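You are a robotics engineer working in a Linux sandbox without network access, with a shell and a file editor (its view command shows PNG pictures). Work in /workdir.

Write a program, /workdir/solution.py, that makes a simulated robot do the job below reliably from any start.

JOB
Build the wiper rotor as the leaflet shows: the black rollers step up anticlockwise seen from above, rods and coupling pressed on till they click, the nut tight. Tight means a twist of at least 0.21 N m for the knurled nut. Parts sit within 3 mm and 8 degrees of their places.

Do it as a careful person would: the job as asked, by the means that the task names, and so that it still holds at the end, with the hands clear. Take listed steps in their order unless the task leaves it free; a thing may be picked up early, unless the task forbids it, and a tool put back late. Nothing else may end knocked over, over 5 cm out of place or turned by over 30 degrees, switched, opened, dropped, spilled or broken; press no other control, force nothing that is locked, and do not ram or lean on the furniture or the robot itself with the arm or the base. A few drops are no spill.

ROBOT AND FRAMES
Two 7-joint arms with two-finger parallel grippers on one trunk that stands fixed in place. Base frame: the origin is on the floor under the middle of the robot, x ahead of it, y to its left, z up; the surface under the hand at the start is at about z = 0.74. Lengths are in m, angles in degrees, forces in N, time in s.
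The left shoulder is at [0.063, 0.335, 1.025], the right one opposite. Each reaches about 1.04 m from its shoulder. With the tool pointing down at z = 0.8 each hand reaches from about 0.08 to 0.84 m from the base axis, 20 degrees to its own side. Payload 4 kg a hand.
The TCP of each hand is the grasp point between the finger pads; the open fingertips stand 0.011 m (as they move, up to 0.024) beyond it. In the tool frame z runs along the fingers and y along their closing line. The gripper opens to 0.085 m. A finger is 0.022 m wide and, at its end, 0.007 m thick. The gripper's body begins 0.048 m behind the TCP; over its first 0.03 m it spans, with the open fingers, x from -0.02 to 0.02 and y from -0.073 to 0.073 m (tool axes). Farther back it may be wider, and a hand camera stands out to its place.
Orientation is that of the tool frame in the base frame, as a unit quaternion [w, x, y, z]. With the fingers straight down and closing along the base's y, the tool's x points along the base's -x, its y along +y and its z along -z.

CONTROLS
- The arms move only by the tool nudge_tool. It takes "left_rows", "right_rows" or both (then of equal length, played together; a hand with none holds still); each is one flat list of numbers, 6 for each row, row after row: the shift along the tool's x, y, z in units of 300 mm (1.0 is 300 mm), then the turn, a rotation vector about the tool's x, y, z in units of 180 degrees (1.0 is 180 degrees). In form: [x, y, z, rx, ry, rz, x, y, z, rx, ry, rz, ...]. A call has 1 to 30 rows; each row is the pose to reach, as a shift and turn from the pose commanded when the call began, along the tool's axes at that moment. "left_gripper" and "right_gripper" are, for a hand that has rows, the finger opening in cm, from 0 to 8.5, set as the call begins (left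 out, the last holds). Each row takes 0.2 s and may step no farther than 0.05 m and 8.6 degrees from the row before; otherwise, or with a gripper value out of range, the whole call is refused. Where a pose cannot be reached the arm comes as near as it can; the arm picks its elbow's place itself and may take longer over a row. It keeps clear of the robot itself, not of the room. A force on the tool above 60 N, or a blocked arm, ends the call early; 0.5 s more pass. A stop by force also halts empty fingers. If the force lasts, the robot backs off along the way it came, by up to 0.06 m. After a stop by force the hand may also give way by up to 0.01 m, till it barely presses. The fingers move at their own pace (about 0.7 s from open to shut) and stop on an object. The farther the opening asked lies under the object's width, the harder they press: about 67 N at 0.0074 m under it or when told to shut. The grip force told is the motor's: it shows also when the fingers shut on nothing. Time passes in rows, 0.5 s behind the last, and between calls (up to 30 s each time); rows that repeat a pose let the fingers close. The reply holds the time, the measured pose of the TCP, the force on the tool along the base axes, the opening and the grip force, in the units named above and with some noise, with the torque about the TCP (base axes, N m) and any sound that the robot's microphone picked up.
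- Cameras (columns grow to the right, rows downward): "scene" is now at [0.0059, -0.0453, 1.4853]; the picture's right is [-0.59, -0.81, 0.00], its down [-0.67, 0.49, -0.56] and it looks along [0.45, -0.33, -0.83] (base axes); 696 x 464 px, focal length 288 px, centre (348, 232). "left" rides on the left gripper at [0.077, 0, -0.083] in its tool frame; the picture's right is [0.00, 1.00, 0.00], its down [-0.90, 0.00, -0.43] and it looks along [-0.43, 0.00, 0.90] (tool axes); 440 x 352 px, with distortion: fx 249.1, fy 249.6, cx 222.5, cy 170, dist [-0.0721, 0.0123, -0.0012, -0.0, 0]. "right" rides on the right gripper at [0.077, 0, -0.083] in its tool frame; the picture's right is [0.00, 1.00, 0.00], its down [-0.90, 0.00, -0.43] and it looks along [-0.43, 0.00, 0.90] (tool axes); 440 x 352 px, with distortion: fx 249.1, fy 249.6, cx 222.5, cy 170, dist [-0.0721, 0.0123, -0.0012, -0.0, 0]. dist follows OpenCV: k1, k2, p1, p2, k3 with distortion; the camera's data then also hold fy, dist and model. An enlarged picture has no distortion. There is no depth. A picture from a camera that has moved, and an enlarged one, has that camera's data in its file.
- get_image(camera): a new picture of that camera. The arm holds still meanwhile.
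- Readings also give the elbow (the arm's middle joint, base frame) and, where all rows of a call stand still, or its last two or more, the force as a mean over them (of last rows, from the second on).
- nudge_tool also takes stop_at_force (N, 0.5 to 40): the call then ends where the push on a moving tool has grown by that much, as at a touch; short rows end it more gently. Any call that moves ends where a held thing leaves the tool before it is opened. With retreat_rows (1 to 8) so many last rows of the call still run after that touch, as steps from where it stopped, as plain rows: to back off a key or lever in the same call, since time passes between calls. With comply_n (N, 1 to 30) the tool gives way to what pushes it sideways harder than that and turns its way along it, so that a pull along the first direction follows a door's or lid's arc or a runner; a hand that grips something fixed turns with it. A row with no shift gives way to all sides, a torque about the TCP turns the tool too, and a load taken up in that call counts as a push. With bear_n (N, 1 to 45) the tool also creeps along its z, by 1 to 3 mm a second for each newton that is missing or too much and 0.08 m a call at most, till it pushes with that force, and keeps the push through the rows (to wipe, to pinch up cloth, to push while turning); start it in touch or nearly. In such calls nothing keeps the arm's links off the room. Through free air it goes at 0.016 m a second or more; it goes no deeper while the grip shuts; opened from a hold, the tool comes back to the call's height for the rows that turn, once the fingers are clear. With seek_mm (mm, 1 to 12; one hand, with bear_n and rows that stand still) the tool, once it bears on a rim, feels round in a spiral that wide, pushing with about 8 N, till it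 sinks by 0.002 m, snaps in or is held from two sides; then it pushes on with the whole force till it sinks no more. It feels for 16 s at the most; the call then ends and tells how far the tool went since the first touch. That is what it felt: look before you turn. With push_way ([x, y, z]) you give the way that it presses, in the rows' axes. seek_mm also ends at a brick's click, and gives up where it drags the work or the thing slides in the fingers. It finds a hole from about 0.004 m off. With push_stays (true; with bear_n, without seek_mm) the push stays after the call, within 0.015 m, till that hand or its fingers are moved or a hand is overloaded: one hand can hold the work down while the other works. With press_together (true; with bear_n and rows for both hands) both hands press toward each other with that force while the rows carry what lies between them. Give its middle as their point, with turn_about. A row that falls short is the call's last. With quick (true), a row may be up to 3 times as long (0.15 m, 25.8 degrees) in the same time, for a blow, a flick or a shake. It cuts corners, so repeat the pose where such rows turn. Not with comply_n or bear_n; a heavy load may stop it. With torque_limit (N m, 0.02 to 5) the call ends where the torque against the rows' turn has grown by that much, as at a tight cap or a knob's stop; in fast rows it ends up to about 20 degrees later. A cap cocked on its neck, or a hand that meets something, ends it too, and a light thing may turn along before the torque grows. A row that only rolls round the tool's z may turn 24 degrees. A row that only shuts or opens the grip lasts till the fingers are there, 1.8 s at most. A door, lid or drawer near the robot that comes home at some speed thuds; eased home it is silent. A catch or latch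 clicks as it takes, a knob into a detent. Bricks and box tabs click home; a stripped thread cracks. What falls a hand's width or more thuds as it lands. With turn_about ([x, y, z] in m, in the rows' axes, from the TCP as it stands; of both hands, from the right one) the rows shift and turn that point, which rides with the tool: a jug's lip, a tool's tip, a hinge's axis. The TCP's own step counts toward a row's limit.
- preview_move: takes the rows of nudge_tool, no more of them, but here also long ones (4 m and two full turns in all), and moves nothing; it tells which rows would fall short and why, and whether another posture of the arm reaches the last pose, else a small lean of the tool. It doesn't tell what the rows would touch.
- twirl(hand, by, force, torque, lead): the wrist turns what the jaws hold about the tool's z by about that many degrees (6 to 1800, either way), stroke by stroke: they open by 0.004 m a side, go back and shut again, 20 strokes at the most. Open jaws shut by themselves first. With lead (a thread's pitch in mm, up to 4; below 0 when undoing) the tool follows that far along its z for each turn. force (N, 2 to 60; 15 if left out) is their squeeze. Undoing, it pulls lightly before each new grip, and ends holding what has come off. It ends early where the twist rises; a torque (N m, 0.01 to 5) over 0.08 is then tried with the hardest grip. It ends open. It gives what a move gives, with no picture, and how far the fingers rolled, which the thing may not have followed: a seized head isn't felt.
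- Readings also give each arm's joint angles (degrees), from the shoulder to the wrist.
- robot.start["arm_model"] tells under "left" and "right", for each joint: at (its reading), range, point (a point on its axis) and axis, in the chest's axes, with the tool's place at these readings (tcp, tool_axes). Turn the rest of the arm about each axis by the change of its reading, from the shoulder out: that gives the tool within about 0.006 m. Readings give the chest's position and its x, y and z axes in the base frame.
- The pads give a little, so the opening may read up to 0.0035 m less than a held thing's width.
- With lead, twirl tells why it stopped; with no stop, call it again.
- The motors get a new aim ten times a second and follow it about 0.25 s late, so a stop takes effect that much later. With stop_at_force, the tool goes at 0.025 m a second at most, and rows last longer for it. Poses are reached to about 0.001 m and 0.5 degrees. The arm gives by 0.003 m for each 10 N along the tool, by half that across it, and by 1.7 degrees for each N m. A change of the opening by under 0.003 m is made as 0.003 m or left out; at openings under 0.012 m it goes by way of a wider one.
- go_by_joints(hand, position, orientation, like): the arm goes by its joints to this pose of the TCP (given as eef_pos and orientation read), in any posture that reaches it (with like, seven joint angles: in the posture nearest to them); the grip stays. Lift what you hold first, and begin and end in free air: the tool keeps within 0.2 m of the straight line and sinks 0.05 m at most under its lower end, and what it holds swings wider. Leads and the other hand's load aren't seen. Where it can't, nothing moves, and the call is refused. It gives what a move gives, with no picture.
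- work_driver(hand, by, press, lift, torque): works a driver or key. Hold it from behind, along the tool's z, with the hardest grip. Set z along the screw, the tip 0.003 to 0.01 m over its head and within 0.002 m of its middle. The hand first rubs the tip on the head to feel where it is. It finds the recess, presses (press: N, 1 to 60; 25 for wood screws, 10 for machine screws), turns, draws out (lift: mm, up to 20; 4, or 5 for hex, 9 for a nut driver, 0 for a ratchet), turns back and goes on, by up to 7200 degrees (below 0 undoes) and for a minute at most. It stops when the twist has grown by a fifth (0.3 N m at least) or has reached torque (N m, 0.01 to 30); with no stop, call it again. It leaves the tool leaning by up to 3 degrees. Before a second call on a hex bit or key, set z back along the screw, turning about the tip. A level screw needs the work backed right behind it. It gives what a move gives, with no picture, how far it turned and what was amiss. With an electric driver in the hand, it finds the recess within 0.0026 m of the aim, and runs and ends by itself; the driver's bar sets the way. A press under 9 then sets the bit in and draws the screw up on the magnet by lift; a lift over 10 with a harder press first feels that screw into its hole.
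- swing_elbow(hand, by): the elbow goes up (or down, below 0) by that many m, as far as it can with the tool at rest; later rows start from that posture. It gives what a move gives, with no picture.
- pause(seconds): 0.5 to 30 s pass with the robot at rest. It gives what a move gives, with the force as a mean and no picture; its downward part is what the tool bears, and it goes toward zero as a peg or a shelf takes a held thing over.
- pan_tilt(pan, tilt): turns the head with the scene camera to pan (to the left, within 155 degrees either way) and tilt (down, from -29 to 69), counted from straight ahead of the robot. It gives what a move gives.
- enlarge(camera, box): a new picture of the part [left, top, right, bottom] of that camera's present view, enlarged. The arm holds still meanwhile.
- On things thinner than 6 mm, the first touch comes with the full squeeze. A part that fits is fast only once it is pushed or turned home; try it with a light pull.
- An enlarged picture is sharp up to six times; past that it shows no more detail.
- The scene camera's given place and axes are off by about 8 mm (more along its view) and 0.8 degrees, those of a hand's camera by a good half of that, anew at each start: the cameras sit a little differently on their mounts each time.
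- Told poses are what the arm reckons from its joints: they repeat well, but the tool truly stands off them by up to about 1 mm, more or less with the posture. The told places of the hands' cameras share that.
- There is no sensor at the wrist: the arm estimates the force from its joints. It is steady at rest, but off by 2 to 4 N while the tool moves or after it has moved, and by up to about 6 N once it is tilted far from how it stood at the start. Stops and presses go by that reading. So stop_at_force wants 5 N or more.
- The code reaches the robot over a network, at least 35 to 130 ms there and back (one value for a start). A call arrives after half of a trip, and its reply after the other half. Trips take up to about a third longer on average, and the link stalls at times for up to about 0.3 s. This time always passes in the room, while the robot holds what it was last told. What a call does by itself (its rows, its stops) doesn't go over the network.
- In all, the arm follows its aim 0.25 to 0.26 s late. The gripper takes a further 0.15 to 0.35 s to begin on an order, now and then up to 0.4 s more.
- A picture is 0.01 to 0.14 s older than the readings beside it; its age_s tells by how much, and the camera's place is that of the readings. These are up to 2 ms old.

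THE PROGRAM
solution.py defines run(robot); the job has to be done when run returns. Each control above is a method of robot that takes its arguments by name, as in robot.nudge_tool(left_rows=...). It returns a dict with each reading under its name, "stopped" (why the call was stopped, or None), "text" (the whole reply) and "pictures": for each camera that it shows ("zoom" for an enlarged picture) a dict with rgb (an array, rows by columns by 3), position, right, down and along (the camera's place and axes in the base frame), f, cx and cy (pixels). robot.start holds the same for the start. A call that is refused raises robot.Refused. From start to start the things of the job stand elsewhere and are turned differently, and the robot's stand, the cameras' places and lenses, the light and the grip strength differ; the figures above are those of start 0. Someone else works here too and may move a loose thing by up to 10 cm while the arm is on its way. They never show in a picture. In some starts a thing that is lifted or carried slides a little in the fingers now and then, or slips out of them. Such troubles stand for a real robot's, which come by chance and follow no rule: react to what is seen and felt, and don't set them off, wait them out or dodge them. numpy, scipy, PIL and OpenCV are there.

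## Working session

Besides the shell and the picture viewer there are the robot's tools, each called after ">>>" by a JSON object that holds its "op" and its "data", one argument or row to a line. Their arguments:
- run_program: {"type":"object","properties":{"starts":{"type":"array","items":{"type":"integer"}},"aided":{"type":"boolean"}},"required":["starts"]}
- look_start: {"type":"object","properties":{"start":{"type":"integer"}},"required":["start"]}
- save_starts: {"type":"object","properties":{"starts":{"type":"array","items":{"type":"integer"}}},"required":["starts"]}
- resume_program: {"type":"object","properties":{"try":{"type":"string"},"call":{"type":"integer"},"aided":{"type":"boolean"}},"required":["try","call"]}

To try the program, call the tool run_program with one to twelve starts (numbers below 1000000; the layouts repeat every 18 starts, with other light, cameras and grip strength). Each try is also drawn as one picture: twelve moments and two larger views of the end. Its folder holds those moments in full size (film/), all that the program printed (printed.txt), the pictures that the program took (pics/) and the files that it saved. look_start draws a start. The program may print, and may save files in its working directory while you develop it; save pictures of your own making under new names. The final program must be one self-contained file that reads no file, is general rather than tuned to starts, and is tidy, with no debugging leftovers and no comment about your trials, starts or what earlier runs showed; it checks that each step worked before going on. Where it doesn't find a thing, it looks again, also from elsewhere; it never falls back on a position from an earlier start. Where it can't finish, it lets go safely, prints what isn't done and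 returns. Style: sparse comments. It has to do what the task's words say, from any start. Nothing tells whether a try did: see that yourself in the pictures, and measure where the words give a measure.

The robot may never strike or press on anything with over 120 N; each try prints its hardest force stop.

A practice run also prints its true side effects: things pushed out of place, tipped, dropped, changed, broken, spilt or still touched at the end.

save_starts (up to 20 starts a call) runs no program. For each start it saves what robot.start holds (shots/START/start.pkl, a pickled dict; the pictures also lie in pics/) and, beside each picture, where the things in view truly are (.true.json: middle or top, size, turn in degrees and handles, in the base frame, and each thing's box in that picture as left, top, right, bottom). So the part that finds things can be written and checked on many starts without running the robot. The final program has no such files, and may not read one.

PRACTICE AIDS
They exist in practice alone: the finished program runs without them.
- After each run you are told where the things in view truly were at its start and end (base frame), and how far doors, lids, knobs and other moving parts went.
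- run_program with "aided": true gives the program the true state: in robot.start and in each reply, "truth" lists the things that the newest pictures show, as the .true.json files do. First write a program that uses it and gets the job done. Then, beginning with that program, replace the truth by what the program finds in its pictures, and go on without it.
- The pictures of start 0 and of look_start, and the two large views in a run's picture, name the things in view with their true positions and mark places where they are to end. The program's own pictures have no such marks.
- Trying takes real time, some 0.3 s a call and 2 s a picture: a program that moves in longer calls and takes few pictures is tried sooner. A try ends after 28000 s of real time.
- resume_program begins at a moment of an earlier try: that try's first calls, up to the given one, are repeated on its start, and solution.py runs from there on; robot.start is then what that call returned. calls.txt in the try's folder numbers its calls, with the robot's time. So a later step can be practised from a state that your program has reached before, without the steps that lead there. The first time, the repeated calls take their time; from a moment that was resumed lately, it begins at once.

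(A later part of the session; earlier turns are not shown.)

```bash
cd /workdir && cat src/a_geom.py src/b_vision.py
```

```text
"""Builds the wiper rotor with the right arm, guided by its hand camera.

Lengths are in mm and angles in degrees; the robot's own units appear only in Hand.
"""
from itertools import product

import cv2
import numpy as np
from scipy.optimize import least_squares
from scipy.spatial import cKDTree
from scipy.spatial.transform import Rotation

UP = np.array([0.0, 0.0, 1.0])
BENCH = 740.0


class Trouble(Exception):
    """A step did not work; it may be tried again."""


class GiveUp(Exception):
    """The job cannot be carried on."""


def vec(*values):
    return np.array(values, float)


def norm(v):
    return float(np.linalg.norm(v))


def wrap(angle, period=360.0):
    return (angle + period / 2) % period - period / 2


def bearing(v):
    return float(np.degrees(np.arctan2(v[1], v[0])))


def heading(angle):
    return vec(np.cos(np.radians(angle)), np.sin(np.radians(angle)), 0)


def turn(v):
    return Rotation.from_rotvec(v, degrees=True).as_matrix()


def turn_of(R):
    return Rotation.from_matrix(R).as_rotvec(degrees=True)


def tool_axes(yaw, tilt=0.0):
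    """Fingers down and leaning towards yaw by tilt; the camera is on the side opposite to yaw."""
    return turn(UP * yaw) @ turn([0, -tilt, 0]) @ np.diag([-1.0, 1.0, -1.0])


class Pose:
    def __init__(self, p=(0, 0, 0), R=np.eye(3)):
        self.p, self.R = np.array(p, float), R

    def __call__(self, points):
        return np.asarray(points) @ self.R.T + self.p

    def __mul__(self, other):
        return Pose(self(other.p), self.R @ other.R)

    def inverse(self):
        return Pose(-self.p @ self.R, self.R.T)

    def local(self, points):
        return (np.asarray(points) - self.p) @ self.R

    def shifted(self, d):
        return Pose(self.p + d, self.R)

    def varied(self, x):
        return Pose(self.p + self.R @ x[:3], self.R @ turn(x[3:]))

    @property
    def yaw(self):
        return bearing(self.R[:, 0])

    @property
    def lean(self):
        return float(np.degrees(np.arccos(np.clip(self.R[2, 2], -1, 1))))


def upright(p, yaw=0.0):
    return Pose(p, turn(UP * yaw))


def circle(x, y, z, r, n):
    a = np.linspace(0, 2 * np.pi, n, endpoint=False)
    out = np.stack([np.cos(a), np.sin(a), 0 * a], 1)
    return vec(x, y, z) + r * out, np.cross(UP, out)


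def segment(a, b, step):
    a, b = vec(*a), vec(*b)
    t = np.linspace(0, 1, max(2, int(norm(b - a) / step) + 1))[:, None]
    return a + t * (b - a), (b - a) / norm(b - a) + 0 * t


class Shape:
    """Circular rims (x, y, z, r), upright cylinders (x, y, z0, z1, r) and straight edges.

    Walls show their sides as edges; cores only hide what is behind them.
    """

    def __init__(self, rims=(), walls=(), cores=(), lines=()):
        self.rims, self.walls, self.cores, self.lines = list(rims), list(walls), list(cores), list(lines)

    def __add__(self, other):
        return Shape(self.rims + other.rims, self.walls + other.walls,
                     self.cores + other.cores, self.lines + other.lines)

    def at(self, x, y, z):
        def move(cylinders):
            return [(a + x, b + y, z0 + z, z1 + z, r) for a, b, z0, z1, r in cylinders]
        return Shape([(a + x, b + y, c + z, r) for a, b, c, r in self.rims], move(self.walls), move(self.cores),
                     [(vec(*a) + (x, y, z), vec(*b) + (x, y, z)) for a, b in self.lines])

    def solid(self):
        return Shape(cores=self.walls + self.cores)

    def hides(self, points, eye):
        hidden = np.zeros(len(points), bool)
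        d = eye - points
        d[np.abs(d[:, 2]) < 1e-6, 2] = 1e-6
        for x, y, z0, z1, r in self.walls + self.cores:
            ends = np.clip((vec(z0 + 0.3, z1 - 0.3) - points[:, 2:]) / d[:, 2:], 0, 1)
            t0, t1 = ends.min(1), ends.max(1)
            o = points[:, :2] - (x, y)
            t = np.clip(-(o * d[:, :2]).sum(1) / ((d[:, :2] ** 2).sum(1) + 1e-9), t0, t1)
            hidden |= (np.linalg.norm(o + t[:, None] * d[:, :2], axis=1) < r - 0.3) & (t1 > t0)
        return hidden

    def outline(self, eye):
        """The edge points seen from eye, and the edges' directions."""
        curves = [circle(*rim, int(np.clip(4 * rim[3], 24, 120))) for rim in self.rims]
        curves += [segment(a, b, 2.5) for a, b in self.lines]
        for x, y, z0, z1, r in self.walls:
            d = eye[:2] - (x, y)
            half = np.degrees(np.arccos(min(1.0, r / max(norm(d), 1e-6))))
            for side in (-1, 1):
                foot = vec(x, y, 0) + r * heading(bearing(d) + side * half)
                curves.append(segment(foot + UP * (z0 + 0.9), foot + UP * (z1 - 0.9), 2.5))
        points, along = np.vstack([c[0] for c in curves]), np.vstack([c[1] for c in curves])
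        seen = ~self.hides(points, eye)
        return points[seen], along[seen]

    def tops(self):
        """Points round the top of each cylinder, for keeping clear of it."""
        return np.vstack([circle(x, y, z1, r, int(np.clip(r, 8, 40)))[0] for x, y, _, z1, r in self.walls + self.cores])


def sleeve(height, radius, bore):
    return Shape([(0, 0, height, radius - 0.5), (0, 0, height, bore), (0, 0, 0.3, radius)],
                 [(0, 0, 0, height, radius)])


def marks(shape):
    """The part of the shape's outline that tells how it is turned."""
    return Shape([rim for rim in shape.rims if rim[0] or rim[1]], shape.walls, shape.cores)


PITCH_RADIUS = 44.0
SOCKETS = [PITCH_RADIUS * heading(120 * k) for k in range(3)]
SOCKET_TOP = 20.0
SHOULDER = 123.0
SHAFT_TOP = 192.0
ROD_FOOT = 4.5
COUPLING_FOOT = 178.0
THREAD_PITCH = 1.75
RUN_DOWN = 2160.0       # about how far the nut turns till it meets the dish
RACK_TOP = 30.0
RACK_SLOTS = [vec(0, y, 0) for y in (60, 0, -60)]


def spider_shape():
    shape = Shape([(0, 0, 20, 14.3), (0, 0, 20, 7.25)], cores=[(0, 0, 0, 20, 15)])
    for s in SOCKETS:
        side = np.cross(UP, s) * 5.5 / PITCH_RADIUS
        shape += Shape([(*s[:2], 8, 11), (*s[:2], 8, 5.6)], cores=[(*s[:2], 0, 8, 11), (*0.55 * s[:2], 0, 8, 5.5)],
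                       lines=[(0.4 * s + k * side + 8 * UP, 0.75 * s + k * side + 8 * UP) for k in (-1, 1)])
    return shape


def turned(*steps, top=(), bottom=()):
    """A round part as seen from any side: its steps (z0, z1, r) and the radii of further rims on its end faces."""
    rims = [(0, 0, z, r - 0.4) for z0, z1, r in steps for z in (z0, z1)]
    rims += [(0, 0, steps[-1][1], r) for r in top] + [(0, 0, 0, r) for r in bottom]
    return Shape(rims, [(0, 0, *step) for step in steps])


class Kind:
    def __init__(self, label, count, height, width, pinch, shape, body, colour, face=0, least=0.6, slide=0):
        self.label, self.count, self.height, self.width, self.shape = label, count, height, width, shape
        self.pinch = pinch      # height of the fingertips over its foot
        self.body = body        # its shape once it has fallen over
        self.colour = colour    # ranges of lightness and yellowness against the mat
        self.face = face        # radius of a circle on the top face, where its colour is read
        self.least = least      # how well its edges have to match
        self.slide = slide      # how far it may slide down its rod once let go
        self.keyed = not slide  # it has a right way up
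        self.hull = np.vstack([shape.tops(), shape.tops() * (1, 1, 0)])

    def at_rest(self, spot, yaw, lean):
        """Its pose over spot when it stands (lean 0), lies (90), is upside down (180) or leans."""
        R = turn(UP * yaw) @ turn([0, lean, 0])
        return Pose(spot + UP * (abs(R[2, 0]) * self.width + abs(R[2, 2]) * self.height) / 2 - R[:, 2] * self.height / 2, R)

    def width_at(self, grip):
        """Its width between the pads when grip is its pose in the tool's frame."""
        return self.height if abs(grip.R[1, 2]) > 0.7 else self.width


STEEL, YELLOW = ((-0.6, 3), (-0.4, 0.1)), ((-0.5, 3), (0.2, 3))
ROD_SHAPE = Shape([(0, 0, 135, 2.5), (0, 0, 0.5, 5)], [(0, 0, 0, 129, 5)], [(0, 0, 129, 135, 3)])
ROD = Kind('guide rod', 3, 135, 10, 103, ROD_SHAPE, ROD_SHAPE, STEEL)
RING = Kind('thrust ring', 3, 9, 22, 0.5, Shape([(0, 0, 9, 10.5), (0, 0, 9, 6.5)], cores=[(0, 0, 0, 9, 11)]),
            turned((0, 9, 11), top=[6.5], bottom=[6.5]), ((0, 3), (0.03, 0.7)), 8.5, slide=65)
BLACK = Kind('black roller', 3, 20, 26, 3, sleeve(20, 13, 7.5), turned((0, 20, 13), top=[7.5], bottom=[7.5]),
             ((-4, 0.3), (-0.45, 0.1)), 10, 0.42, slide=55)
WHITE = Kind('white roller', 6, 36, 26, 14, sleeve(36, 13, 7.5), turned((0, 36, 13), top=[7.5], bottom=[7.5]),
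             ((0.35, 3), (-0.4, 0.05)), 10, 0.7, slide=45)
SPIDER = Kind('top spider', 1, 20, 30, 10, spider_shape(), None, STEEL, 11, 0.5)
DISH = Kind('distributor dish', 1, 14, 54, 1.2,
            Shape([(0, 0, 12, 27), (0, 0, 12, 24.4), (0, 0, 14, 12), (0, 0, 14, 7.25)], cores=[(0, 0, 0, 12, 27), (0, 0, 0, 14, 12)]),
            turned((0, 12, 27), (12, 14, 12), top=[7.25], bottom=[7.25]), STEEL, 9.6, 0.5)
NUT = Kind('knurled nut', 1, 17, 32, 5, Shape([(0, 0, 17, 15.3), (0, 0, 17, 6.25)], cores=[(0, 0, 0, 17, 16)]),
           turned((0, 5, 11), (5, 17, 15.8), top=[6.25], bottom=[6.25]), YELLOW, 11, 0.7)
BAND = Shape([(0, 0, 8, 17), (0, 0, 12, 17)])
COUPLING = Kind('coupling', 1, 22, 34, 5, Shape([(0, 0, 22, 16.4), (0, 0, 0.1, 17)], [(0, 0, 0, 21.5, 17)]) + BAND,
                turned((0, 22, 17), bottom=[5]) + BAND, YELLOW, 4, 0.7)
LOOSE = [RING, BLACK, WHITE, SPIDER, DISH, NUT, COUPLING]

DISC = Shape([(0, 0, 12, 60)], cores=[(0, 0, 0, 12, 60)])
SHAFT = Shape(cores=[(0, 0, 12, 20, 15), (0, 0, 20, SHOULDER, 10.3), (0, 0, SHOULDER, 156, 7.3),
                     (0, 0, 156, 174, 6.3), (0, 0, 174, SHAFT_TOP, 5)])
BOSSES = Shape([(x, y, SOCKET_TOP, r) for x, y, _ in SOCKETS for r in (10.5, 6.7)],
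               cores=[(x, y, 12, SOCKET_TOP, 11) for x, y, _ in SOCKETS])
RACK = Shape(cores=[(0, y, 0, RACK_TOP, 19) for y in range(-60, 61, 15)],
             lines=[((x, -75, RACK_TOP), (x, 75, RACK_TOP)) for x in (-19, 19)]
             + [((-15, y, RACK_TOP), (15, y, RACK_TOP)) for y in (-79.5, 79.5)])


# From the rack's middle: the wall, the taped-off area, the logger and the places where a part may be put down.
WALL = -240.0
WORK_AREA = vec(-415, -235, -50), vec(70, 380, 50)
LOGGER = np.array([(x, y, 100) for x in range(-170, 0, 20) for y in range(480, 600, 20)], float)
SPOTS = np.array([(x, y, 0) for x in range(-370, -60, 30) for y in range(-160, 360, 30)], float)
# From the right end of its foot.
LEAFLET = np.array([(0.52 * z - 4, y, z) for y in range(-8, 450, 18) for z in range(0, 290, 18)])

# ---------------------------------------------------------------- seeing

MOUNT = Pose((76.7, 0, -83.0), np.stack([vec(0, 1, 0), vec(-0.9026, 0, -0.4305), vec(-0.4305, 0, 0.9026)], 1))
FRAME = (440, 352)
LENS_F, LENS_CENTRE = 249.3, vec(222.5, 170)


def sample(image, uv, how=cv2.INTER_LINEAR):
    return cv2.remap(image, uv.astype(np.float32), None, how, borderMode=cv2.BORDER_CONSTANT)


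def edge_field(log_image, valid=None):
    """Edge directions as doubled angles, near unit length at every clear edge."""
    gx = cv2.Sobel(log_image, cv2.CV_32F, 1, 0) / 8
    gy = cv2.Sobel(log_image, cv2.CV_32F, 0, 1) / 8
    field = np.dstack([(gx * gx - gy * gy).sum(2), (2 * gx * gy).sum(2)])
    power = np.linalg.norm(field, axis=2)
    floor = 12 * np.median(power if valid is None else power[valid]) + 2e-4
    field /= (power + floor)[..., None]
    return field if valid is None else field * valid[..., None]


def doubled(normals):
    return np.stack([normals[:, 0] ** 2 - normals[:, 1] ** 2, 2 * normals[:, 0] * normals[:, 1]], 1)


def screened(screens, points, eye):
    """Which points are hidden behind any of the screens (shape, pose)."""
    return sum((shape.hides(pose.local(points), pose.local(eye)) for shape, pose in screens), np.zeros(len(points))) > 0


class View:
    """An undistorted picture from the hand camera."""

    def __init__(self, picture, trim):
        axes = np.stack([picture['right'], picture['down'], picture['along']], 1)
        self.told = Pose(1000 * np.asarray(picture['position']), Rotation.from_matrix(axes).as_matrix())
        self.tool = self.told * MOUNT.inverse()
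        self.eye = self.told.varied(trim)
        self.f, self.centre = picture['f'], vec(picture['cx'], picture['cy']) - 0.5
        self.rgb = np.ascontiguousarray(picture['rgb'][..., :3])
        self.log = cv2.GaussianBlur(np.log(self.rgb.astype(np.float32) + 20), (0, 0), 0.8)
        self.field = edge_field(self.log)
        self.noise = float(np.median(np.linalg.norm(np.diff(self.log, axis=1), axis=2)))
        self.boxes = np.zeros((0, 2, 3))
        green = self.rgb[::2, ::2][self.log[::2, ::2, 1] - self.log[::2, ::2, 0] > 0.09]
        self.mat = np.median(green, axis=0) if len(green) > 200 else vec(60, 85, 70)

    def pixel(self, points):
        d = self.eye.local(points)
        return d[..., :2] / np.maximum(d[..., 2:], 1.0) * self.f + self.centre

    def ground(self, uv, z):
        uv = np.asarray(uv, float)
        d = np.concatenate([(uv - self.centre) / self.f, np.ones(uv.shape[:-1] + (1,))], -1) @ self.eye.R.T
        return self.eye.p + d * (z - self.eye.p[2]) / np.minimum(d[..., 2:], -0.2)

    def scale(self, point):
        return self.f / max(self.eye.local(point)[2], 1.0)

    def shows(self, points, margin=4):
        """Which points are in the picture and not behind the gripper."""
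        uv = self.pixel(points)
        inside = (uv > margin).all(-1) & (uv < vec(*self.rgb.shape[1::-1]) - margin).all(-1)
        eye = self.tool.local(self.eye.p)
        d = self.tool.local(points) - eye + 1e-9
        for low, high in self.boxes:
            a, b = (low - eye) / d, (high - eye) / d
            enter, leave = np.minimum(a, b).max(-1), np.maximum(a, b).min(-1)
            inside &= ~((enter < leave) & (enter < 1) & (leave > 0))
        return inside

    def outline(self, shape, pose, screens=()):
        points, along = shape.outline(pose.local(self.eye.p))
        seen = self.shows(pose(points)) & ~screened(screens, pose(points), self.eye.p)
        return points[seen], along[seen]

    def normals(self, pose, points, along):
        uv = self.pixel(pose(points))
        t = self.pixel(pose(points + 0.1 * along)) - uv
        t /= np.linalg.norm(t, axis=1)[:, None] + 1e-12
        return uv, t[:, ::-1] * (1, -1)

    def edges(self, pose, points, along, reach):
        """The nearest clear edge across each outline point: its pixel, the normal and a weight."""
        uv, n = self.normals(pose, points, along)
        if not len(uv):
            return uv, n, np.zeros(0)
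        k = np.arange(-np.ceil(reach) - 1.5, np.ceil(reach) + 1.6, 0.5)
        line = uv[:, None] + n[:, None] * k[:, None]
        profile = sum(sample(self.log, line + a * n[:, None, ::-1] * (1, -1), cv2.INTER_CUBIC) for a in (-1.5, 0, 1.5)) / 3
        g, k = np.linalg.norm(profile[:, 2:] - profile[:, :-2], axis=2), k[1:-1]
        least = max(0.025, 2.2 * self.noise)
        peak = (g[:, 1:-1] >= g[:, 2:]) & (g[:, 1:-1] > g[:, :-2]) & (g[:, 1:-1] > least) & (g[:, 1:-1] < 3)
        merit = peak * np.sqrt(g[:, 1:-1]) * np.exp(-0.5 * (k[1:-1] / reach) ** 2)
        i, j = np.arange(len(uv)), merit.argmax(1) + 1
        a, b, c = g[i, j - 1], g[i, j], g[i, j + 1]
        found = merit.max(1) > 0
        offset = found * (k[j] + 0.25 * np.clip((a - c) / np.minimum(a - 2 * b + c, -1e-9), -2, 2))
        return uv + n * offset[:, None], n, found * np.minimum(1, b / (3 * least))

    def support(self, shape, pose, screens=(), slack=0.5):
        """The share of the visible outline that has an edge within slack."""
        points, along = self.outline(shape, pose, screens)
        if len(points) < 10:
            return 0.0
        limit = max(1.0, slack * self.scale(pose(points.mean(0))))
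        uv, n, w = self.edges(pose, points, along, limit)
        aligned = (sample(self.field, uv[None])[0] * doubled(n)).sum(1) > 0.1
        return float(np.mean((w > 0) & aligned & (np.linalg.norm(uv - self.pixel(pose(points)), axis=1) < limit)))

    def search(self, shape, poses, shifts, step, screens=()):
        """The best match among the poses, each tried with all the shifts."""
        field = cv2.GaussianBlur(self.field, (0, 0), max(0.5, 0.4 * step * self.scale(poses[0].p)))
        best, merit = poses[0], -np.inf
        for pose in poses:
            points, along = self.outline(shape, pose, screens)
            if len(points) < 10:
                continue
            n = doubled(self.normals(pose, points, along)[1])
            score = (sample(field, self.pixel(pose(points)[None] + shifts[:, None])) * n).sum(2).mean(1)
            if score.max() > merit:
                best, merit = pose.shifted(shifts[score.argmax()]), score.max()
        return best

    def green(self, points):
        """Which points are as green as the mat."""
        colour = sample(self.log, self.pixel(points))
        return colour[..., 1] - colour[..., 0] > 0.45 * np.log((self.mat[1] + 20) / (self.mat[0] + 20))

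    def colour(self, points):
        """The median colour of those points that can be seen."""
        points = points[self.shows(points, 1)]
        if len(points) < 3:
            return None
        return np.median(sample(self.rgb, self.pixel(points)[None])[0], axis=0)


def grid(a, b, reach_a, reach_b, step):
    i, j = np.meshgrid(np.arange(-(reach_a // step), reach_a // step + 1), np.arange(-(reach_b // step), reach_b // step + 1))
    return step * (i.reshape(-1, 1) * vec(*a) + j.reshape(-1, 1) * vec(*b))


def level_grid(reach, step):
    return grid((1, 0, 0), (0, 1, 0), reach, reach, step)


def fit(views, shape, pose, spread, reach=2.0, screens=(), trim=None, trim_spread=None, prior=None):
    """Settles the pose on the edges in the views; spread is how far each of its six numbers may go from prior.

    With trim, the camera's mounting error is fitted too and returned as well.
    """
    prior = prior or pose
    sigma = np.maximum(np.concatenate([spread, [] if trim is None else trim_spread]), 1e-3)
    start = prior.inverse() * pose
    x = np.concatenate([start.p, turn_of(start.R), [] if trim is None else trim])

    def place(x):
        if trim is not None:
            for view in views:
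                view.eye = view.told.varied(x[6:])
        return prior.varied(x[:6])

    def project(x):
        now = place(x)
        return np.vstack([view.pixel(now(points)) for view, (points, _) in zip(views, outlines)])

    widest = max(2.0, reach * views[0].scale(pose.p))
    for pixels in np.geomspace(widest, 1.5, 5):
        now = place(x)
        outlines = [view.outline(shape, now, screens) for view in views]
        uv, n, w = map(np.concatenate, zip(*[view.edges(now, *o, pixels) for view, o in zip(views, outlines)]))
        if w.sum() < 5:
            break
        base = project(x)
        J = np.stack([((project(x + 0.01 * e) - base) * n).sum(1) * 100 for e in np.eye(len(x))], 1) * sigma
        r0, step, soft = ((base - uv) * n).sum(1), np.zeros(len(x)), max(0.5, pixels / 3)
        for _ in range(4):
            weight = 0.1 * w / (soft ** 2 + (r0 + J @ step) ** 2)
            step = -np.linalg.solve(J.T @ (J * weight[:, None]) + np.eye(len(x)), J.T @ (weight * r0) + x / sigma)
        x = x + sigma * step
    return place(x) if trim is None else (place(x), x[6:])


def raster(view, z, step):
    """A level grid of points that covers the picture."""
    h, w = view.rgb.shape[:2]
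    corners = view.ground([(0, 0), (w, 0), (0, h), (w, h)], z)
    low = np.maximum(corners.min(0), view.eye.p - 480)
    high = np.minimum(corners.max(0), view.eye.p + 480)
    x, y = np.meshgrid(np.arange(low[0], high[0], step), np.arange(low[1], high[1], step))
    return np.dstack([x, y, z + 0 * x])


def peaks(score, least, apart):
    return np.argwhere((score > least) & (score >= cv2.dilate(score, np.ones((apart, apart), np.uint8))))


class TopView:
    """A picture redrawn as from straight above, true to scale (1 px = 1 mm) at one height."""

    def __init__(self, view, z):
        self.points = raster(view, z, 1)
        (h, w), (rows, columns) = view.rgb.shape[:2], self.points.shape[:2]
        self.valid = np.repeat(np.repeat(view.shows(self.points[::4, ::4]), 4, 0), 4, 1)[:rows, :columns]
        self.valid = cv2.erode(self.valid.astype(np.uint8), np.ones((5, 5), np.uint8)) > 0
        blur = 0.5 * view.scale(view.ground((w / 2, h / 2), z))
        source = cv2.GaussianBlur(view.log, (0, 0), blur) if blur > 0.6 else view.log
        self.field = edge_field(sample(source, view.pixel(self.points)), self.valid if self.valid.any() else None)

    def match(self, points, along, least):
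        """Places where the outline, seen from above, matches at least that well."""
        half = int(np.abs(points[:, :2]).max()) + 3
        kernel = np.zeros((2 * half + 1, 2 * half + 1, 2), np.float32)
        cell = np.round(points[:, :2]).astype(int) + half
        np.add.at(kernel, (cell[:, 1], cell[:, 0]), -doubled(along) / len(points))
        score = sum(cv2.filter2D(self.field[..., c], -1, kernel[..., c], borderType=cv2.BORDER_CONSTANT) for c in (0, 1))
        return [(float(score[i, j]), self.points[i, j]) for i, j in peaks(score, least, 13)]


def flat_outline(shape, z):
    """The shape's edges at about that height, closely sampled."""
    curves = [circle(*rim, int(8 * rim[3])) for rim in shape.rims if abs(rim[2] - z) < 1]
    curves += [segment(a, b, 1) for a, b in shape.lines if abs(a[2] - z) < 1]
    return np.vstack([c[0] for c in curves]), np.vstack([c[1] for c in curves])
```

```bash
cd /workdir && cat src/c_find.py src/d_hand.py
```

```text
# ---------------------------------------------------------------- finding

class Part:
    def __init__(self, kind, pose, merit=1.0):
        self.kind, self.pose, self.merit = kind, pose, merit

    @property
    def rest(self):
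        return 90 * round(self.pose.lean / 90)

    @property
    def askew(self):
        """Whether it leans on something or lies on top of it."""
        return abs(self.pose.lean - self.rest) > 6 or self.points[:, 2].min() > BENCH + 6

    @property
    def standing(self):
        return not self.rest and not self.askew

    @property
    def screen(self):
        return self.kind.body if self.rest else self.kind.shape, self.pose

    @property
    def middle(self):
        return self.pose(self.kind.height / 2 * UP)

    @property
    def points(self):
        levels = np.linspace(0, 1, 2 + self.kind.height // 14 * bool(self.rest))
        return self.pose(np.vstack([self.kind.shape.tops() * (1, 1, t) for t in levels]))

    def reversed(self):
        return Part(self.kind, self.pose * Pose(self.kind.height * UP, turn([0, 180, 0])), self.merit)


def tint(view, points):
    """Lightness, redness and yellowness at the points, compared with the mat."""
    colour = view.colour(points)
    if colour is None:
        return None
    ratio = np.log((colour + 3) / (view.mat + 3))
    return ratio.mean(), ratio[0] - ratio[1], ratio[1] - ratio[2]


def has_colour(view, kind, pose):
    if pose.lean < 20 and kind is ROD:
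        return True
    if pose.lean < 20:
        seen = tint(view, pose(circle(0, 0, kind.height, kind.face, 24)[0]))
    else:
        seen = tint(view, pose(np.vstack([circle(0, 0, t * kind.height, 0.28 * kind.width, 10)[0] for t in (0.2, 0.5, 0.8)])))
    slack = 0 if pose.lean < 20 else 0.4
    return seen is not None and seen[1] > 0.05 and kind.colour[0][0] - slack <= seen[0] <= kind.colour[0][1] \
        and kind.colour[1][0] <= seen[2] <= kind.colour[1][1]


def mat_share(view, points):
    """The share of the visible points that show the mat."""
    points = points[view.shows(points, 1)]
    return float(view.green(points[None]).mean()) if len(points) > 4 else 0.0


def best_yaw(view, shape, p, screens=()):
    pose = view.search(shape, [upright(p, a) for a in range(0, 120, 4)], level_grid(2, 1), 2, screens)
    return fit([view], shape, pose, (3, 3, 0, 0, 0, 5), screens=screens)


def sight_rotor(view, shape):
    found = []
    for _, p in TopView(view, BENCH + 12).match(*flat_outline(DISC, 12), 0.25):
        pose = best_yaw(view, shape, vec(p[0], p[1], BENCH))
        if view.shows(pose(np.array(SOCKETS) + 12 * UP)).all():
            found.append((view.support(shape, pose, slack=0.8), pose))
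    return max(found, key=lambda f: f[0], default=(0.0, None))


def sight_rack(view):
    top, found = TopView(view, BENCH + RACK_TOP), []
    points, along = flat_outline(RACK, RACK_TOP)
    for yaw in range(-9, 10, 3):
        R = turn(UP * yaw)
        found += [(score, upright((p[0], p[1], BENCH), yaw)) for score, p in top.match(points @ R.T, along @ R.T, 0.3)]
    for score, pose in sorted(found, key=lambda f: -f[0]):
        face = pose(grid((1, 0, 0), (0, 1, 0), 12, 72, 6) + RACK_TOP * UP)
        if view.shows(face).all() and mat_share(view, face) < 0.3 and mat_share(view, pose(segment((-45, -70, 0), (-45, 70, 0), 5)[0])) > 0.4:
            return score, fit([view], RACK, pose, (3, 3, 0, 0, 0, 3))
    return 0.0, None


def sight_leaflet(views, rack):
    """The right end of the leaflet's foot, where paper begins behind the rack."""
    along = np.arange(200, -180, -3.0)

    def paper(line, depth):
        points, votes = line(np.c_[depth + 0 * along, along, 0 * along]), 0 * along
        for view in views:
            colour = sample(view.rgb, view.pixel(points)[None])[0].astype(float)
            votes += view.shows(points) * np.sign(colour[:, 0] - 1.8 * view.mat[0])
        return np.sign(votes)

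    best = (60, rack * upright((35, -110, 0)))
    for line in (rack * upright((x, 0, 0), yaw) for x in range(25, 85, 3) for yaw in range(-6, 7, 3)):
        gain = np.cumsum(2 * paper(line, 4) - paper(line, -4))
        if gain.max() > best[0]:
            best = (gain.max(), line * upright((0, along[gain.argmax()], 0)))
    return best[1]


def sight_parts(view, kinds):
    """The parts of these kinds that stand on the mat."""
    found, tops = [], {}
    for kind in kinds:
        level = kind.shape.rims[0][2]
        if level not in tops:
            tops[level] = TopView(view, BENCH + level)
        for score, p in tops[level].match(*flat_outline(kind.shape, level), kind.least):
            pose = upright((p[0], p[1], BENCH))
            if not has_colour(view, kind, pose) or mat_share(view, pose(circle(0, 0, 0, kind.width / 2 + 12, 36)[0])) < 0.3:
                continue
            if kind is SPIDER:
                pose = best_yaw(view, kind.shape, pose.p)
                if view.support(Shape(kind.shape.rims[2:]), pose, slack=0.8) < 0.5:
                    continue
            found.append(Part(kind, pose, score))
    return found


def patches(view, kind, rest, screens):
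    """Poses at which a patch that isn't mat, nor any known thing, has the size of the fallen part."""
    points = raster(view, BENCH + (kind.width if rest == 90 else kind.height) / 2, 2)
    odd, known = ~view.green(points), np.zeros(points.shape[:2], np.uint8)
    known[odd] = screened(screens, view.ground(view.pixel(points[odd]), BENCH), view.eye.p)
    known = cv2.dilate(known, np.ones((5, 5), np.uint8)) > 0
    field = (view.shows(points) * np.where(odd, ~known, -1)).astype(np.float32)
    half = (max(kind.height, kind.width) + 30) // 4
    x, y = 2.0 * np.mgrid[-half:half + 1, -half:half + 1][::-1]
    yaws, scores = range(0, 180, 180 if rest == 180 else 3 if kind is ROD else 15), []
    for c, s, _ in map(heading, yaws):
        beyond = np.hypot(x, y) - kind.width / 2 if rest == 180 else \
            np.maximum(abs(c * x + s * y) - kind.height / 2, abs(c * y - s * x) - kind.width / 2)
        inner, outer = beyond < -0.5, (beyond > 3) & (beyond < 8)
        scores.append(cv2.filter2D(field, -1, inner / inner.sum() - 0.6 * outer / outer.sum(), borderType=cv2.BORDER_CONSTANT))
    best, score = np.argmax(scores, axis=0), np.max(scores, axis=0)
    found = sorted(peaks(score, 0.7 if kind is ROD else 0.9, half | 1), key=lambda cell: -score[tuple(cell)])
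    return [kind.at_rest(vec(*points[i, j, :2], BENCH), yaws[best[i, j]], rest) for i, j in found[:6]]


def settle(views, kind, spot, yaw, rest, screens, reach):
    """The part in that rest that best fits the views near spot."""
    turns = [0] if rest != 90 else range(-4, 5) if kind is ROD else range(-24, 25, 6)
    poses, found = [kind.at_rest(spot, yaw + a, rest) for a in turns], []
    spread = (1, 3, 3, 4, 0.5, 0) if rest == 90 else (3, 3, 1, 0, 0, 0)
    for view in views:
        pose = fit(views, kind.body, view.search(kind.body, poses, level_grid(reach, 1), 1, screens), spread, screens=screens)
        found.append(Part(kind, pose, np.mean([other.support(kind.body, pose, screens, slack=0.7) for other in views])))
    return max(found, key=lambda part: part.merit)


def credible(views, part):
    """Whether it has its colour; a rod must have mat on both sides, or any straight edge would pass for one."""
    sides = [part.pose(segment((0, y, 0), (0, y, ROD.height), 4)[0]) for y in (-11, 11) if part.kind is ROD]
    return any(has_colour(view, part.kind, part.pose) for view in views) \
        and all(max(mat_share(view, side) for view in views) > 0.4 for side in sides)


def sight_fallen(view, kind, screens):
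    """The parts of this kind that lie on their side or upside down."""
    found = []
    for rest in (90, 180) if kind in (DISH, NUT, COUPLING) else (90,) if kind.body else ():
        for pose in patches(view, kind, rest, screens):
            if has_colour(view, kind, pose):
                spot = vec(*Part(kind, pose).middle[:2], BENCH)
                found.append(settle([view], kind, spot, bearing(pose.R[:, 2]), rest, screens, 5))
    return [part for part in found if part.merit > 0.45 and credible([view], part)]


def evidence(views, part, screens):
    """How many more of the part's edge points are seen in the views than missed."""
    body, pose = part.kind.body, part.pose
    return sum(len(view.outline(body, pose, screens)[0]) * (2 * view.support(body, pose, screens, slack=0.7) - 1) for view in views)


def pointing(views, rod):
    """The lying rod with its tip at the end that looks narrower."""
    ends = [rod.pose(grid((0, 1, 0), (0, 0, 1), 9, 0.5, 0.25) + z * UP) for z in (2, ROD.height - 2)]
    taper = sum(mat_share(view, ends[1]) - mat_share(view, ends[0]) for view in views if view.shows(np.vstack(ends)).all())
    return rod if taper >= 0 else rod.reversed()


def identify(views, part, screens):
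    """The part as it rests about there, or None."""
    kind, spot = part.kind, vec(*part.middle[:2], BENCH)
    if kind is ROD:
        best = pointing(views, settle(views, kind, spot, bearing(part.pose.R[:, 2]), 90, screens, 20))
    else:
        ways = [(0, 0)] + [(0, 180)] * kind.keyed + [(yaw, 90) for yaw in range(0, 360 if kind.keyed else 180, 45)]
        best = max((settle(views, kind, spot, *way, screens, 20) for way in ways), key=lambda p: evidence(views, p, screens))
    return best if best.merit > (0.5 if kind is ROD else 0.65) and credible(views, best) else None


def distinct(sightings, screens):
    """One part for each thing in the sightings (part, view); what only overlaps a better one is left out."""
    parts, screens = [], list(screens)
    for part, view in sorted(sightings, key=lambda s: -s[0].merit - (s[0].kind in (SPIDER, DISH))):
        same = [p for p in parts if p.kind is part.kind and norm(p.middle - part.middle) < 15]
        behind = view.ground(view.pixel(part.middle if part.rest else part.pose(part.kind.height * UP)), BENCH)[None]
        if same:
            same[0].merit = min(same[0].merit + 0.08, 1.0)
        elif not screened(screens, behind, view.eye.p)[0]:
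            parts.append(part)
            screens.append(part.screen)
    return parts

# ---------------------------------------------------------------- moving

SHOULDERS = {'right': vec(60, -330, 1025), 'left': vec(60, 330, 1025)}
UPPER_ARM, FOREARM, WRIST_TO_TCP = 420.8, 314.3, 309.5
PALM = -48.0


def tip_reach(opening):
    """How far the fingertips stand beyond the TCP."""
    return float(np.interp(opening, [0, 26, 42, 54, 70, 85], [24, 23.2, 21.6, 19.7, 16, 11]))


def gripper_boxes(opening):
    half, tip = opening / 2, tip_reach(opening)
    boxes = [((-14, -42, -105), (14, 42, PALM)), ((-38, -38, -300), (38, 38, -104)),
             ((-57, -21, -129), (-30, 21, -87)), ((63, -17, -123), (103, 17, -86)),
             ((30, -8, -134), (70, 8, -107)), ((30, -46, -170), (86, 46, -137)), ((-65, -65, -380), (65, 65, -230))]
    finger = [((-11, half, tip - 38), (11, half + 7.5, tip)), ((-9, half + 7, tip - 42), (9, half + 13.5, tip - 6)),
              ((-14.5, half, tip - 47), (14.5, half + 16, tip - 38)), ((-14.5, half, tip - 60), (14.5, half + 37, tip - 46)),
              ((-20, min(half, 14), -90), (20, half + 15, tip - 60)), ((-12, 40, -98), (12, max(70, half + 40), tip - 66))]
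    for (x0, y0, z0), (x1, y1, z1) in finger:
        boxes += [((x0, y0, z0), (x1, y1, z1)), ((x0, -y1, z0), (x1, -y0, z1))]
    return np.array(boxes, float)


def posture(tool):
    """With the elbow up: shoulder-to-wrist distance, the wrist's bend and its roll (joint 7)."""
    d = tool.p - WRIST_TO_TCP * tool.R[:, 2] - SHOULDERS['right']
    span = norm(d)
    inner = np.arccos(np.clip((span ** 2 + FOREARM ** 2 - UPPER_ARM ** 2) / (2 * span * FOREARM), -1, 1))
    pitch = np.arcsin(d[2] / span) - inner
    forearm = np.cos(pitch) * heading(bearing(d)) + np.sin(pitch) * UP
    hinge = tool.R.T @ np.cross(forearm, tool.R[:, 2])
    bend = np.degrees(np.arccos(np.clip(forearm @ tool.R[:, 2], -1, 1)))
    swivel = np.degrees(np.arccos(np.clip(tool.R @ hinge @ heading(bearing(d) + 90) / (norm(hinge) + 1e-9), -1, 1)))
    return span, bend, float(np.degrees(np.arctan2(hinge[0], -hinge[1]))), swivel


class Chain:
    """The arm's joints, from the robot's own model."""

    def __init__(self, start, side):
        model, chest = start['arm_model'][side], 1000 * vec(*start['chest position'])
        self.at, self.axes = vec(*model['at']), np.array(model['axis'])
        self.points = 1000 * np.array(model['point']) + chest
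        self.tool = Pose(1000 * vec(*model['tcp']) + chest, Rotation.from_matrix(np.array(model['tool_axes']).T).as_matrix())

    def forward(self, angles):
        pose, points, axes = Pose(), [], []
        for point, axis, angle in zip(self.points, self.axes, angles - self.at):
            points.append(pose(point))
            axes.append(pose.R @ axis)
            R = turn(axis * angle)
            pose = pose * Pose(point - R @ point, R)
        return pose * self.tool, np.array(points), np.array(axes)

    def solve(self, goal):
        """Joint angles for a pose, with the elbow up."""
        angles = vec(bearing(goal.p - self.points[0]), 25, 0, 85, 0, 70, posture(goal)[2])
        free = [0, 1, 3, 4, 5, 6]
        for _ in range(40):
            tool, points, axes = self.forward(angles)
            error = np.r_[goal.p - tool.p, 300 * np.radians(turn_of(goal.R @ tool.R.T))]
            J = np.vstack([np.cross(axes, tool.p - points).T, 300 * axes.T])[:, free]
            step = np.degrees(np.linalg.solve(J.T @ J + 100 * np.eye(6), J.T @ error))
            angles[free] += step * min(1, 15 / (np.abs(step).max() + 1e-9))
            if np.abs(step).max() < 0.05:
                break
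        return angles

    def swing(self, start, goal):
        """The tool's poses as all the joints turn evenly from start to goal."""
        count = 2 + int(max(np.abs(goal - start)[:6].max() / 2.5, abs(goal[6] - start[6]) / 8))
        return [self.forward(angles)[0] for angles in np.linspace(start, goal, count)]


def eased(poses, pace=1.0):
    """Rows along a path of closely spaced poses, starting and ending gently."""
    costs = [max(norm(b.p - a.p) / 45, norm(turn_of(a.R.T @ b.R)) / 7.8, 1e-6) for a, b in zip(poses, poses[1:])]
    marks = np.r_[0, np.cumsum(costs)] / pace
    count = int(np.ceil(max(1.35 * marks[-1], min(3, 8 * marks[-1]), 1)))
    speed = np.minimum(1, np.minimum(np.arange(count) + 0.8, count - np.arange(count) - 0.2) / (0.25 * count))
    rows = []
    for mark in np.cumsum(speed) / speed.sum() * marks[-1]:
        i = min(np.searchsorted(marks, mark), len(poses) - 1)
        a, b, t = poses[i - 1], poses[i], (mark - marks[i - 1]) / (marks[i] - marks[i - 1])
        rows.append(Pose(a.p + t * (b.p - a.p), a.R @ turn(t * turn_of(a.R.T @ b.R))))
    return rows


class Hand:
    def __init__(self, robot, side):
        self.robot, self.side = robot, side
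        self.chain = Chain(robot.start, side)
        self.bias = np.zeros(3)
        self.trim = np.zeros(6)
        self.heard = ''
        self.read(robot.start)
        self.aim = self.tool

    def read(self, reply):
        w, x, y, z = reply[self.side + '_orientation']
        self.reply = reply
        self.tool = Pose(1000 * vec(*reply[self.side + '_eef_pos']) + self.bias, Rotation.from_quat([x, y, z, w]).as_matrix())
        self.opening = 1000 * reply[self.side + '_opening']
        self.force = vec(*reply[self.side + '_force'])
        self.torque = vec(*reply[self.side + '_ft_torque'])
        self.joints = vec(*reply[self.side + '_joint angles'])
        self.heard += ' '.join(line for line in reply['text'].splitlines() if line.startswith('heard'))
        return reply['stopped']

    def play(self, rows, grip=None, onward=False, **options):
        """Goes through the poses, one a row; returns why it was stopped, or None.

        With onward they count from the last row instead of from the tool, which gives way under load.
        """
        if grip is not None:
            options[self.side + '_gripper'] = float(np.clip(grip, 0, 85)) / 10
        if not onward:
            self.aim = self.tool
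        for first in range(0, len(rows), 30):
            numbers, last = [], np.zeros(3)
            for pose in rows[first:first + 30]:
                step = self.aim.inverse() * pose
                short = turn_of(step.R)
                last = min(short, short * (1 - 360 / max(norm(short), 1e-6)), key=lambda v: norm(v - last))
                numbers += [float(v) for v in np.r_[step.p / 300, last / 180]]
            stopped = self.read(self.robot.nudge_tool(**{self.side + '_rows': numbers}, **options))
            if stopped:
                return stopped
            self.aim = pose
        return None

    def go(self, goal, pace=1.0, rest=0, **options):
        return self.play(eased([self.tool, goal], pace) + [goal] * rest, **options)

    def grip(self, opening):
        return self.play([self.tool] * 2, grip=opening)

    def bear(self, force, rows=(), **options):
        """Presses straight down with that force."""
        return self.play(rows or [self.tool] * 4, bear_n=force, push_way=[float(v) for v in -UP @ self.tool.R], **options)

    def unload(self):
        self.bear(2, [self.tool] * 6)

    def let_go(self, opening):
        """Takes the push off first, so that the hand doesn't dive as the fingers open."""
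        if self.force[2] > 5:
            self.unload()
        self.grip(opening)

    def jump(self, goal):
        """Goes by the joints, which keeps the elbow up; rows would swing it towards the wall as the wrist rolls."""
        x, y, z, w = Rotation.from_matrix(goal.R).as_quat()
        return self.read(self.robot.go_by_joints(
            hand=self.side, position=[float(v) for v in (goal.p - self.bias) / 1000],
            orientation=[float(v) for v in (w, x, y, z)], like=[float(v) for v in self.chain.solve(goal)]))

    def raise_elbow(self, wall):
        if 1000 * self.reply[self.side + '_elbow'][1] < wall + 140:
            self.read(self.robot.swing_elbow(hand=self.side, by=0.15))

    def snap(self, box):
        view = View(self.robot.enlarge(camera=self.side, box=[int(round(v)) for v in box])['pictures']['zoom'], self.trim)
        view.boxes = np.delete(gripper_boxes(self.opening), range(1, 7), 0)
        self.bias = self.bias + view.tool.p - self.tool.p
        self.tool = view.tool
        return view

    def look(self, points, margin=10.0):
        """An enlarged picture that holds the points, with margin round them."""
        d = (self.tool * MOUNT.varied(self.trim)).local(np.atleast_2d(points))
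        depth = np.maximum(d[:, 2:], 30)
        uv = d[:, :2] / depth
        uv = LENS_CENTRE + LENS_F * uv / (1 + 0.06 * np.minimum((uv ** 2).sum(1, keepdims=True), 1))
        pad = margin * LENS_F / depth
        low, high = np.clip((uv - pad).min(0), 0, FRAME), np.clip((uv + pad).max(0), 0, FRAME)
        size = vec(*FRAME) * np.clip(((high - low) / FRAME).max(), 0.2, 1)
        low = np.clip((low + high - size) / 2, 0, FRAME - size)
        return self.snap([*low, *(low + size)])
```

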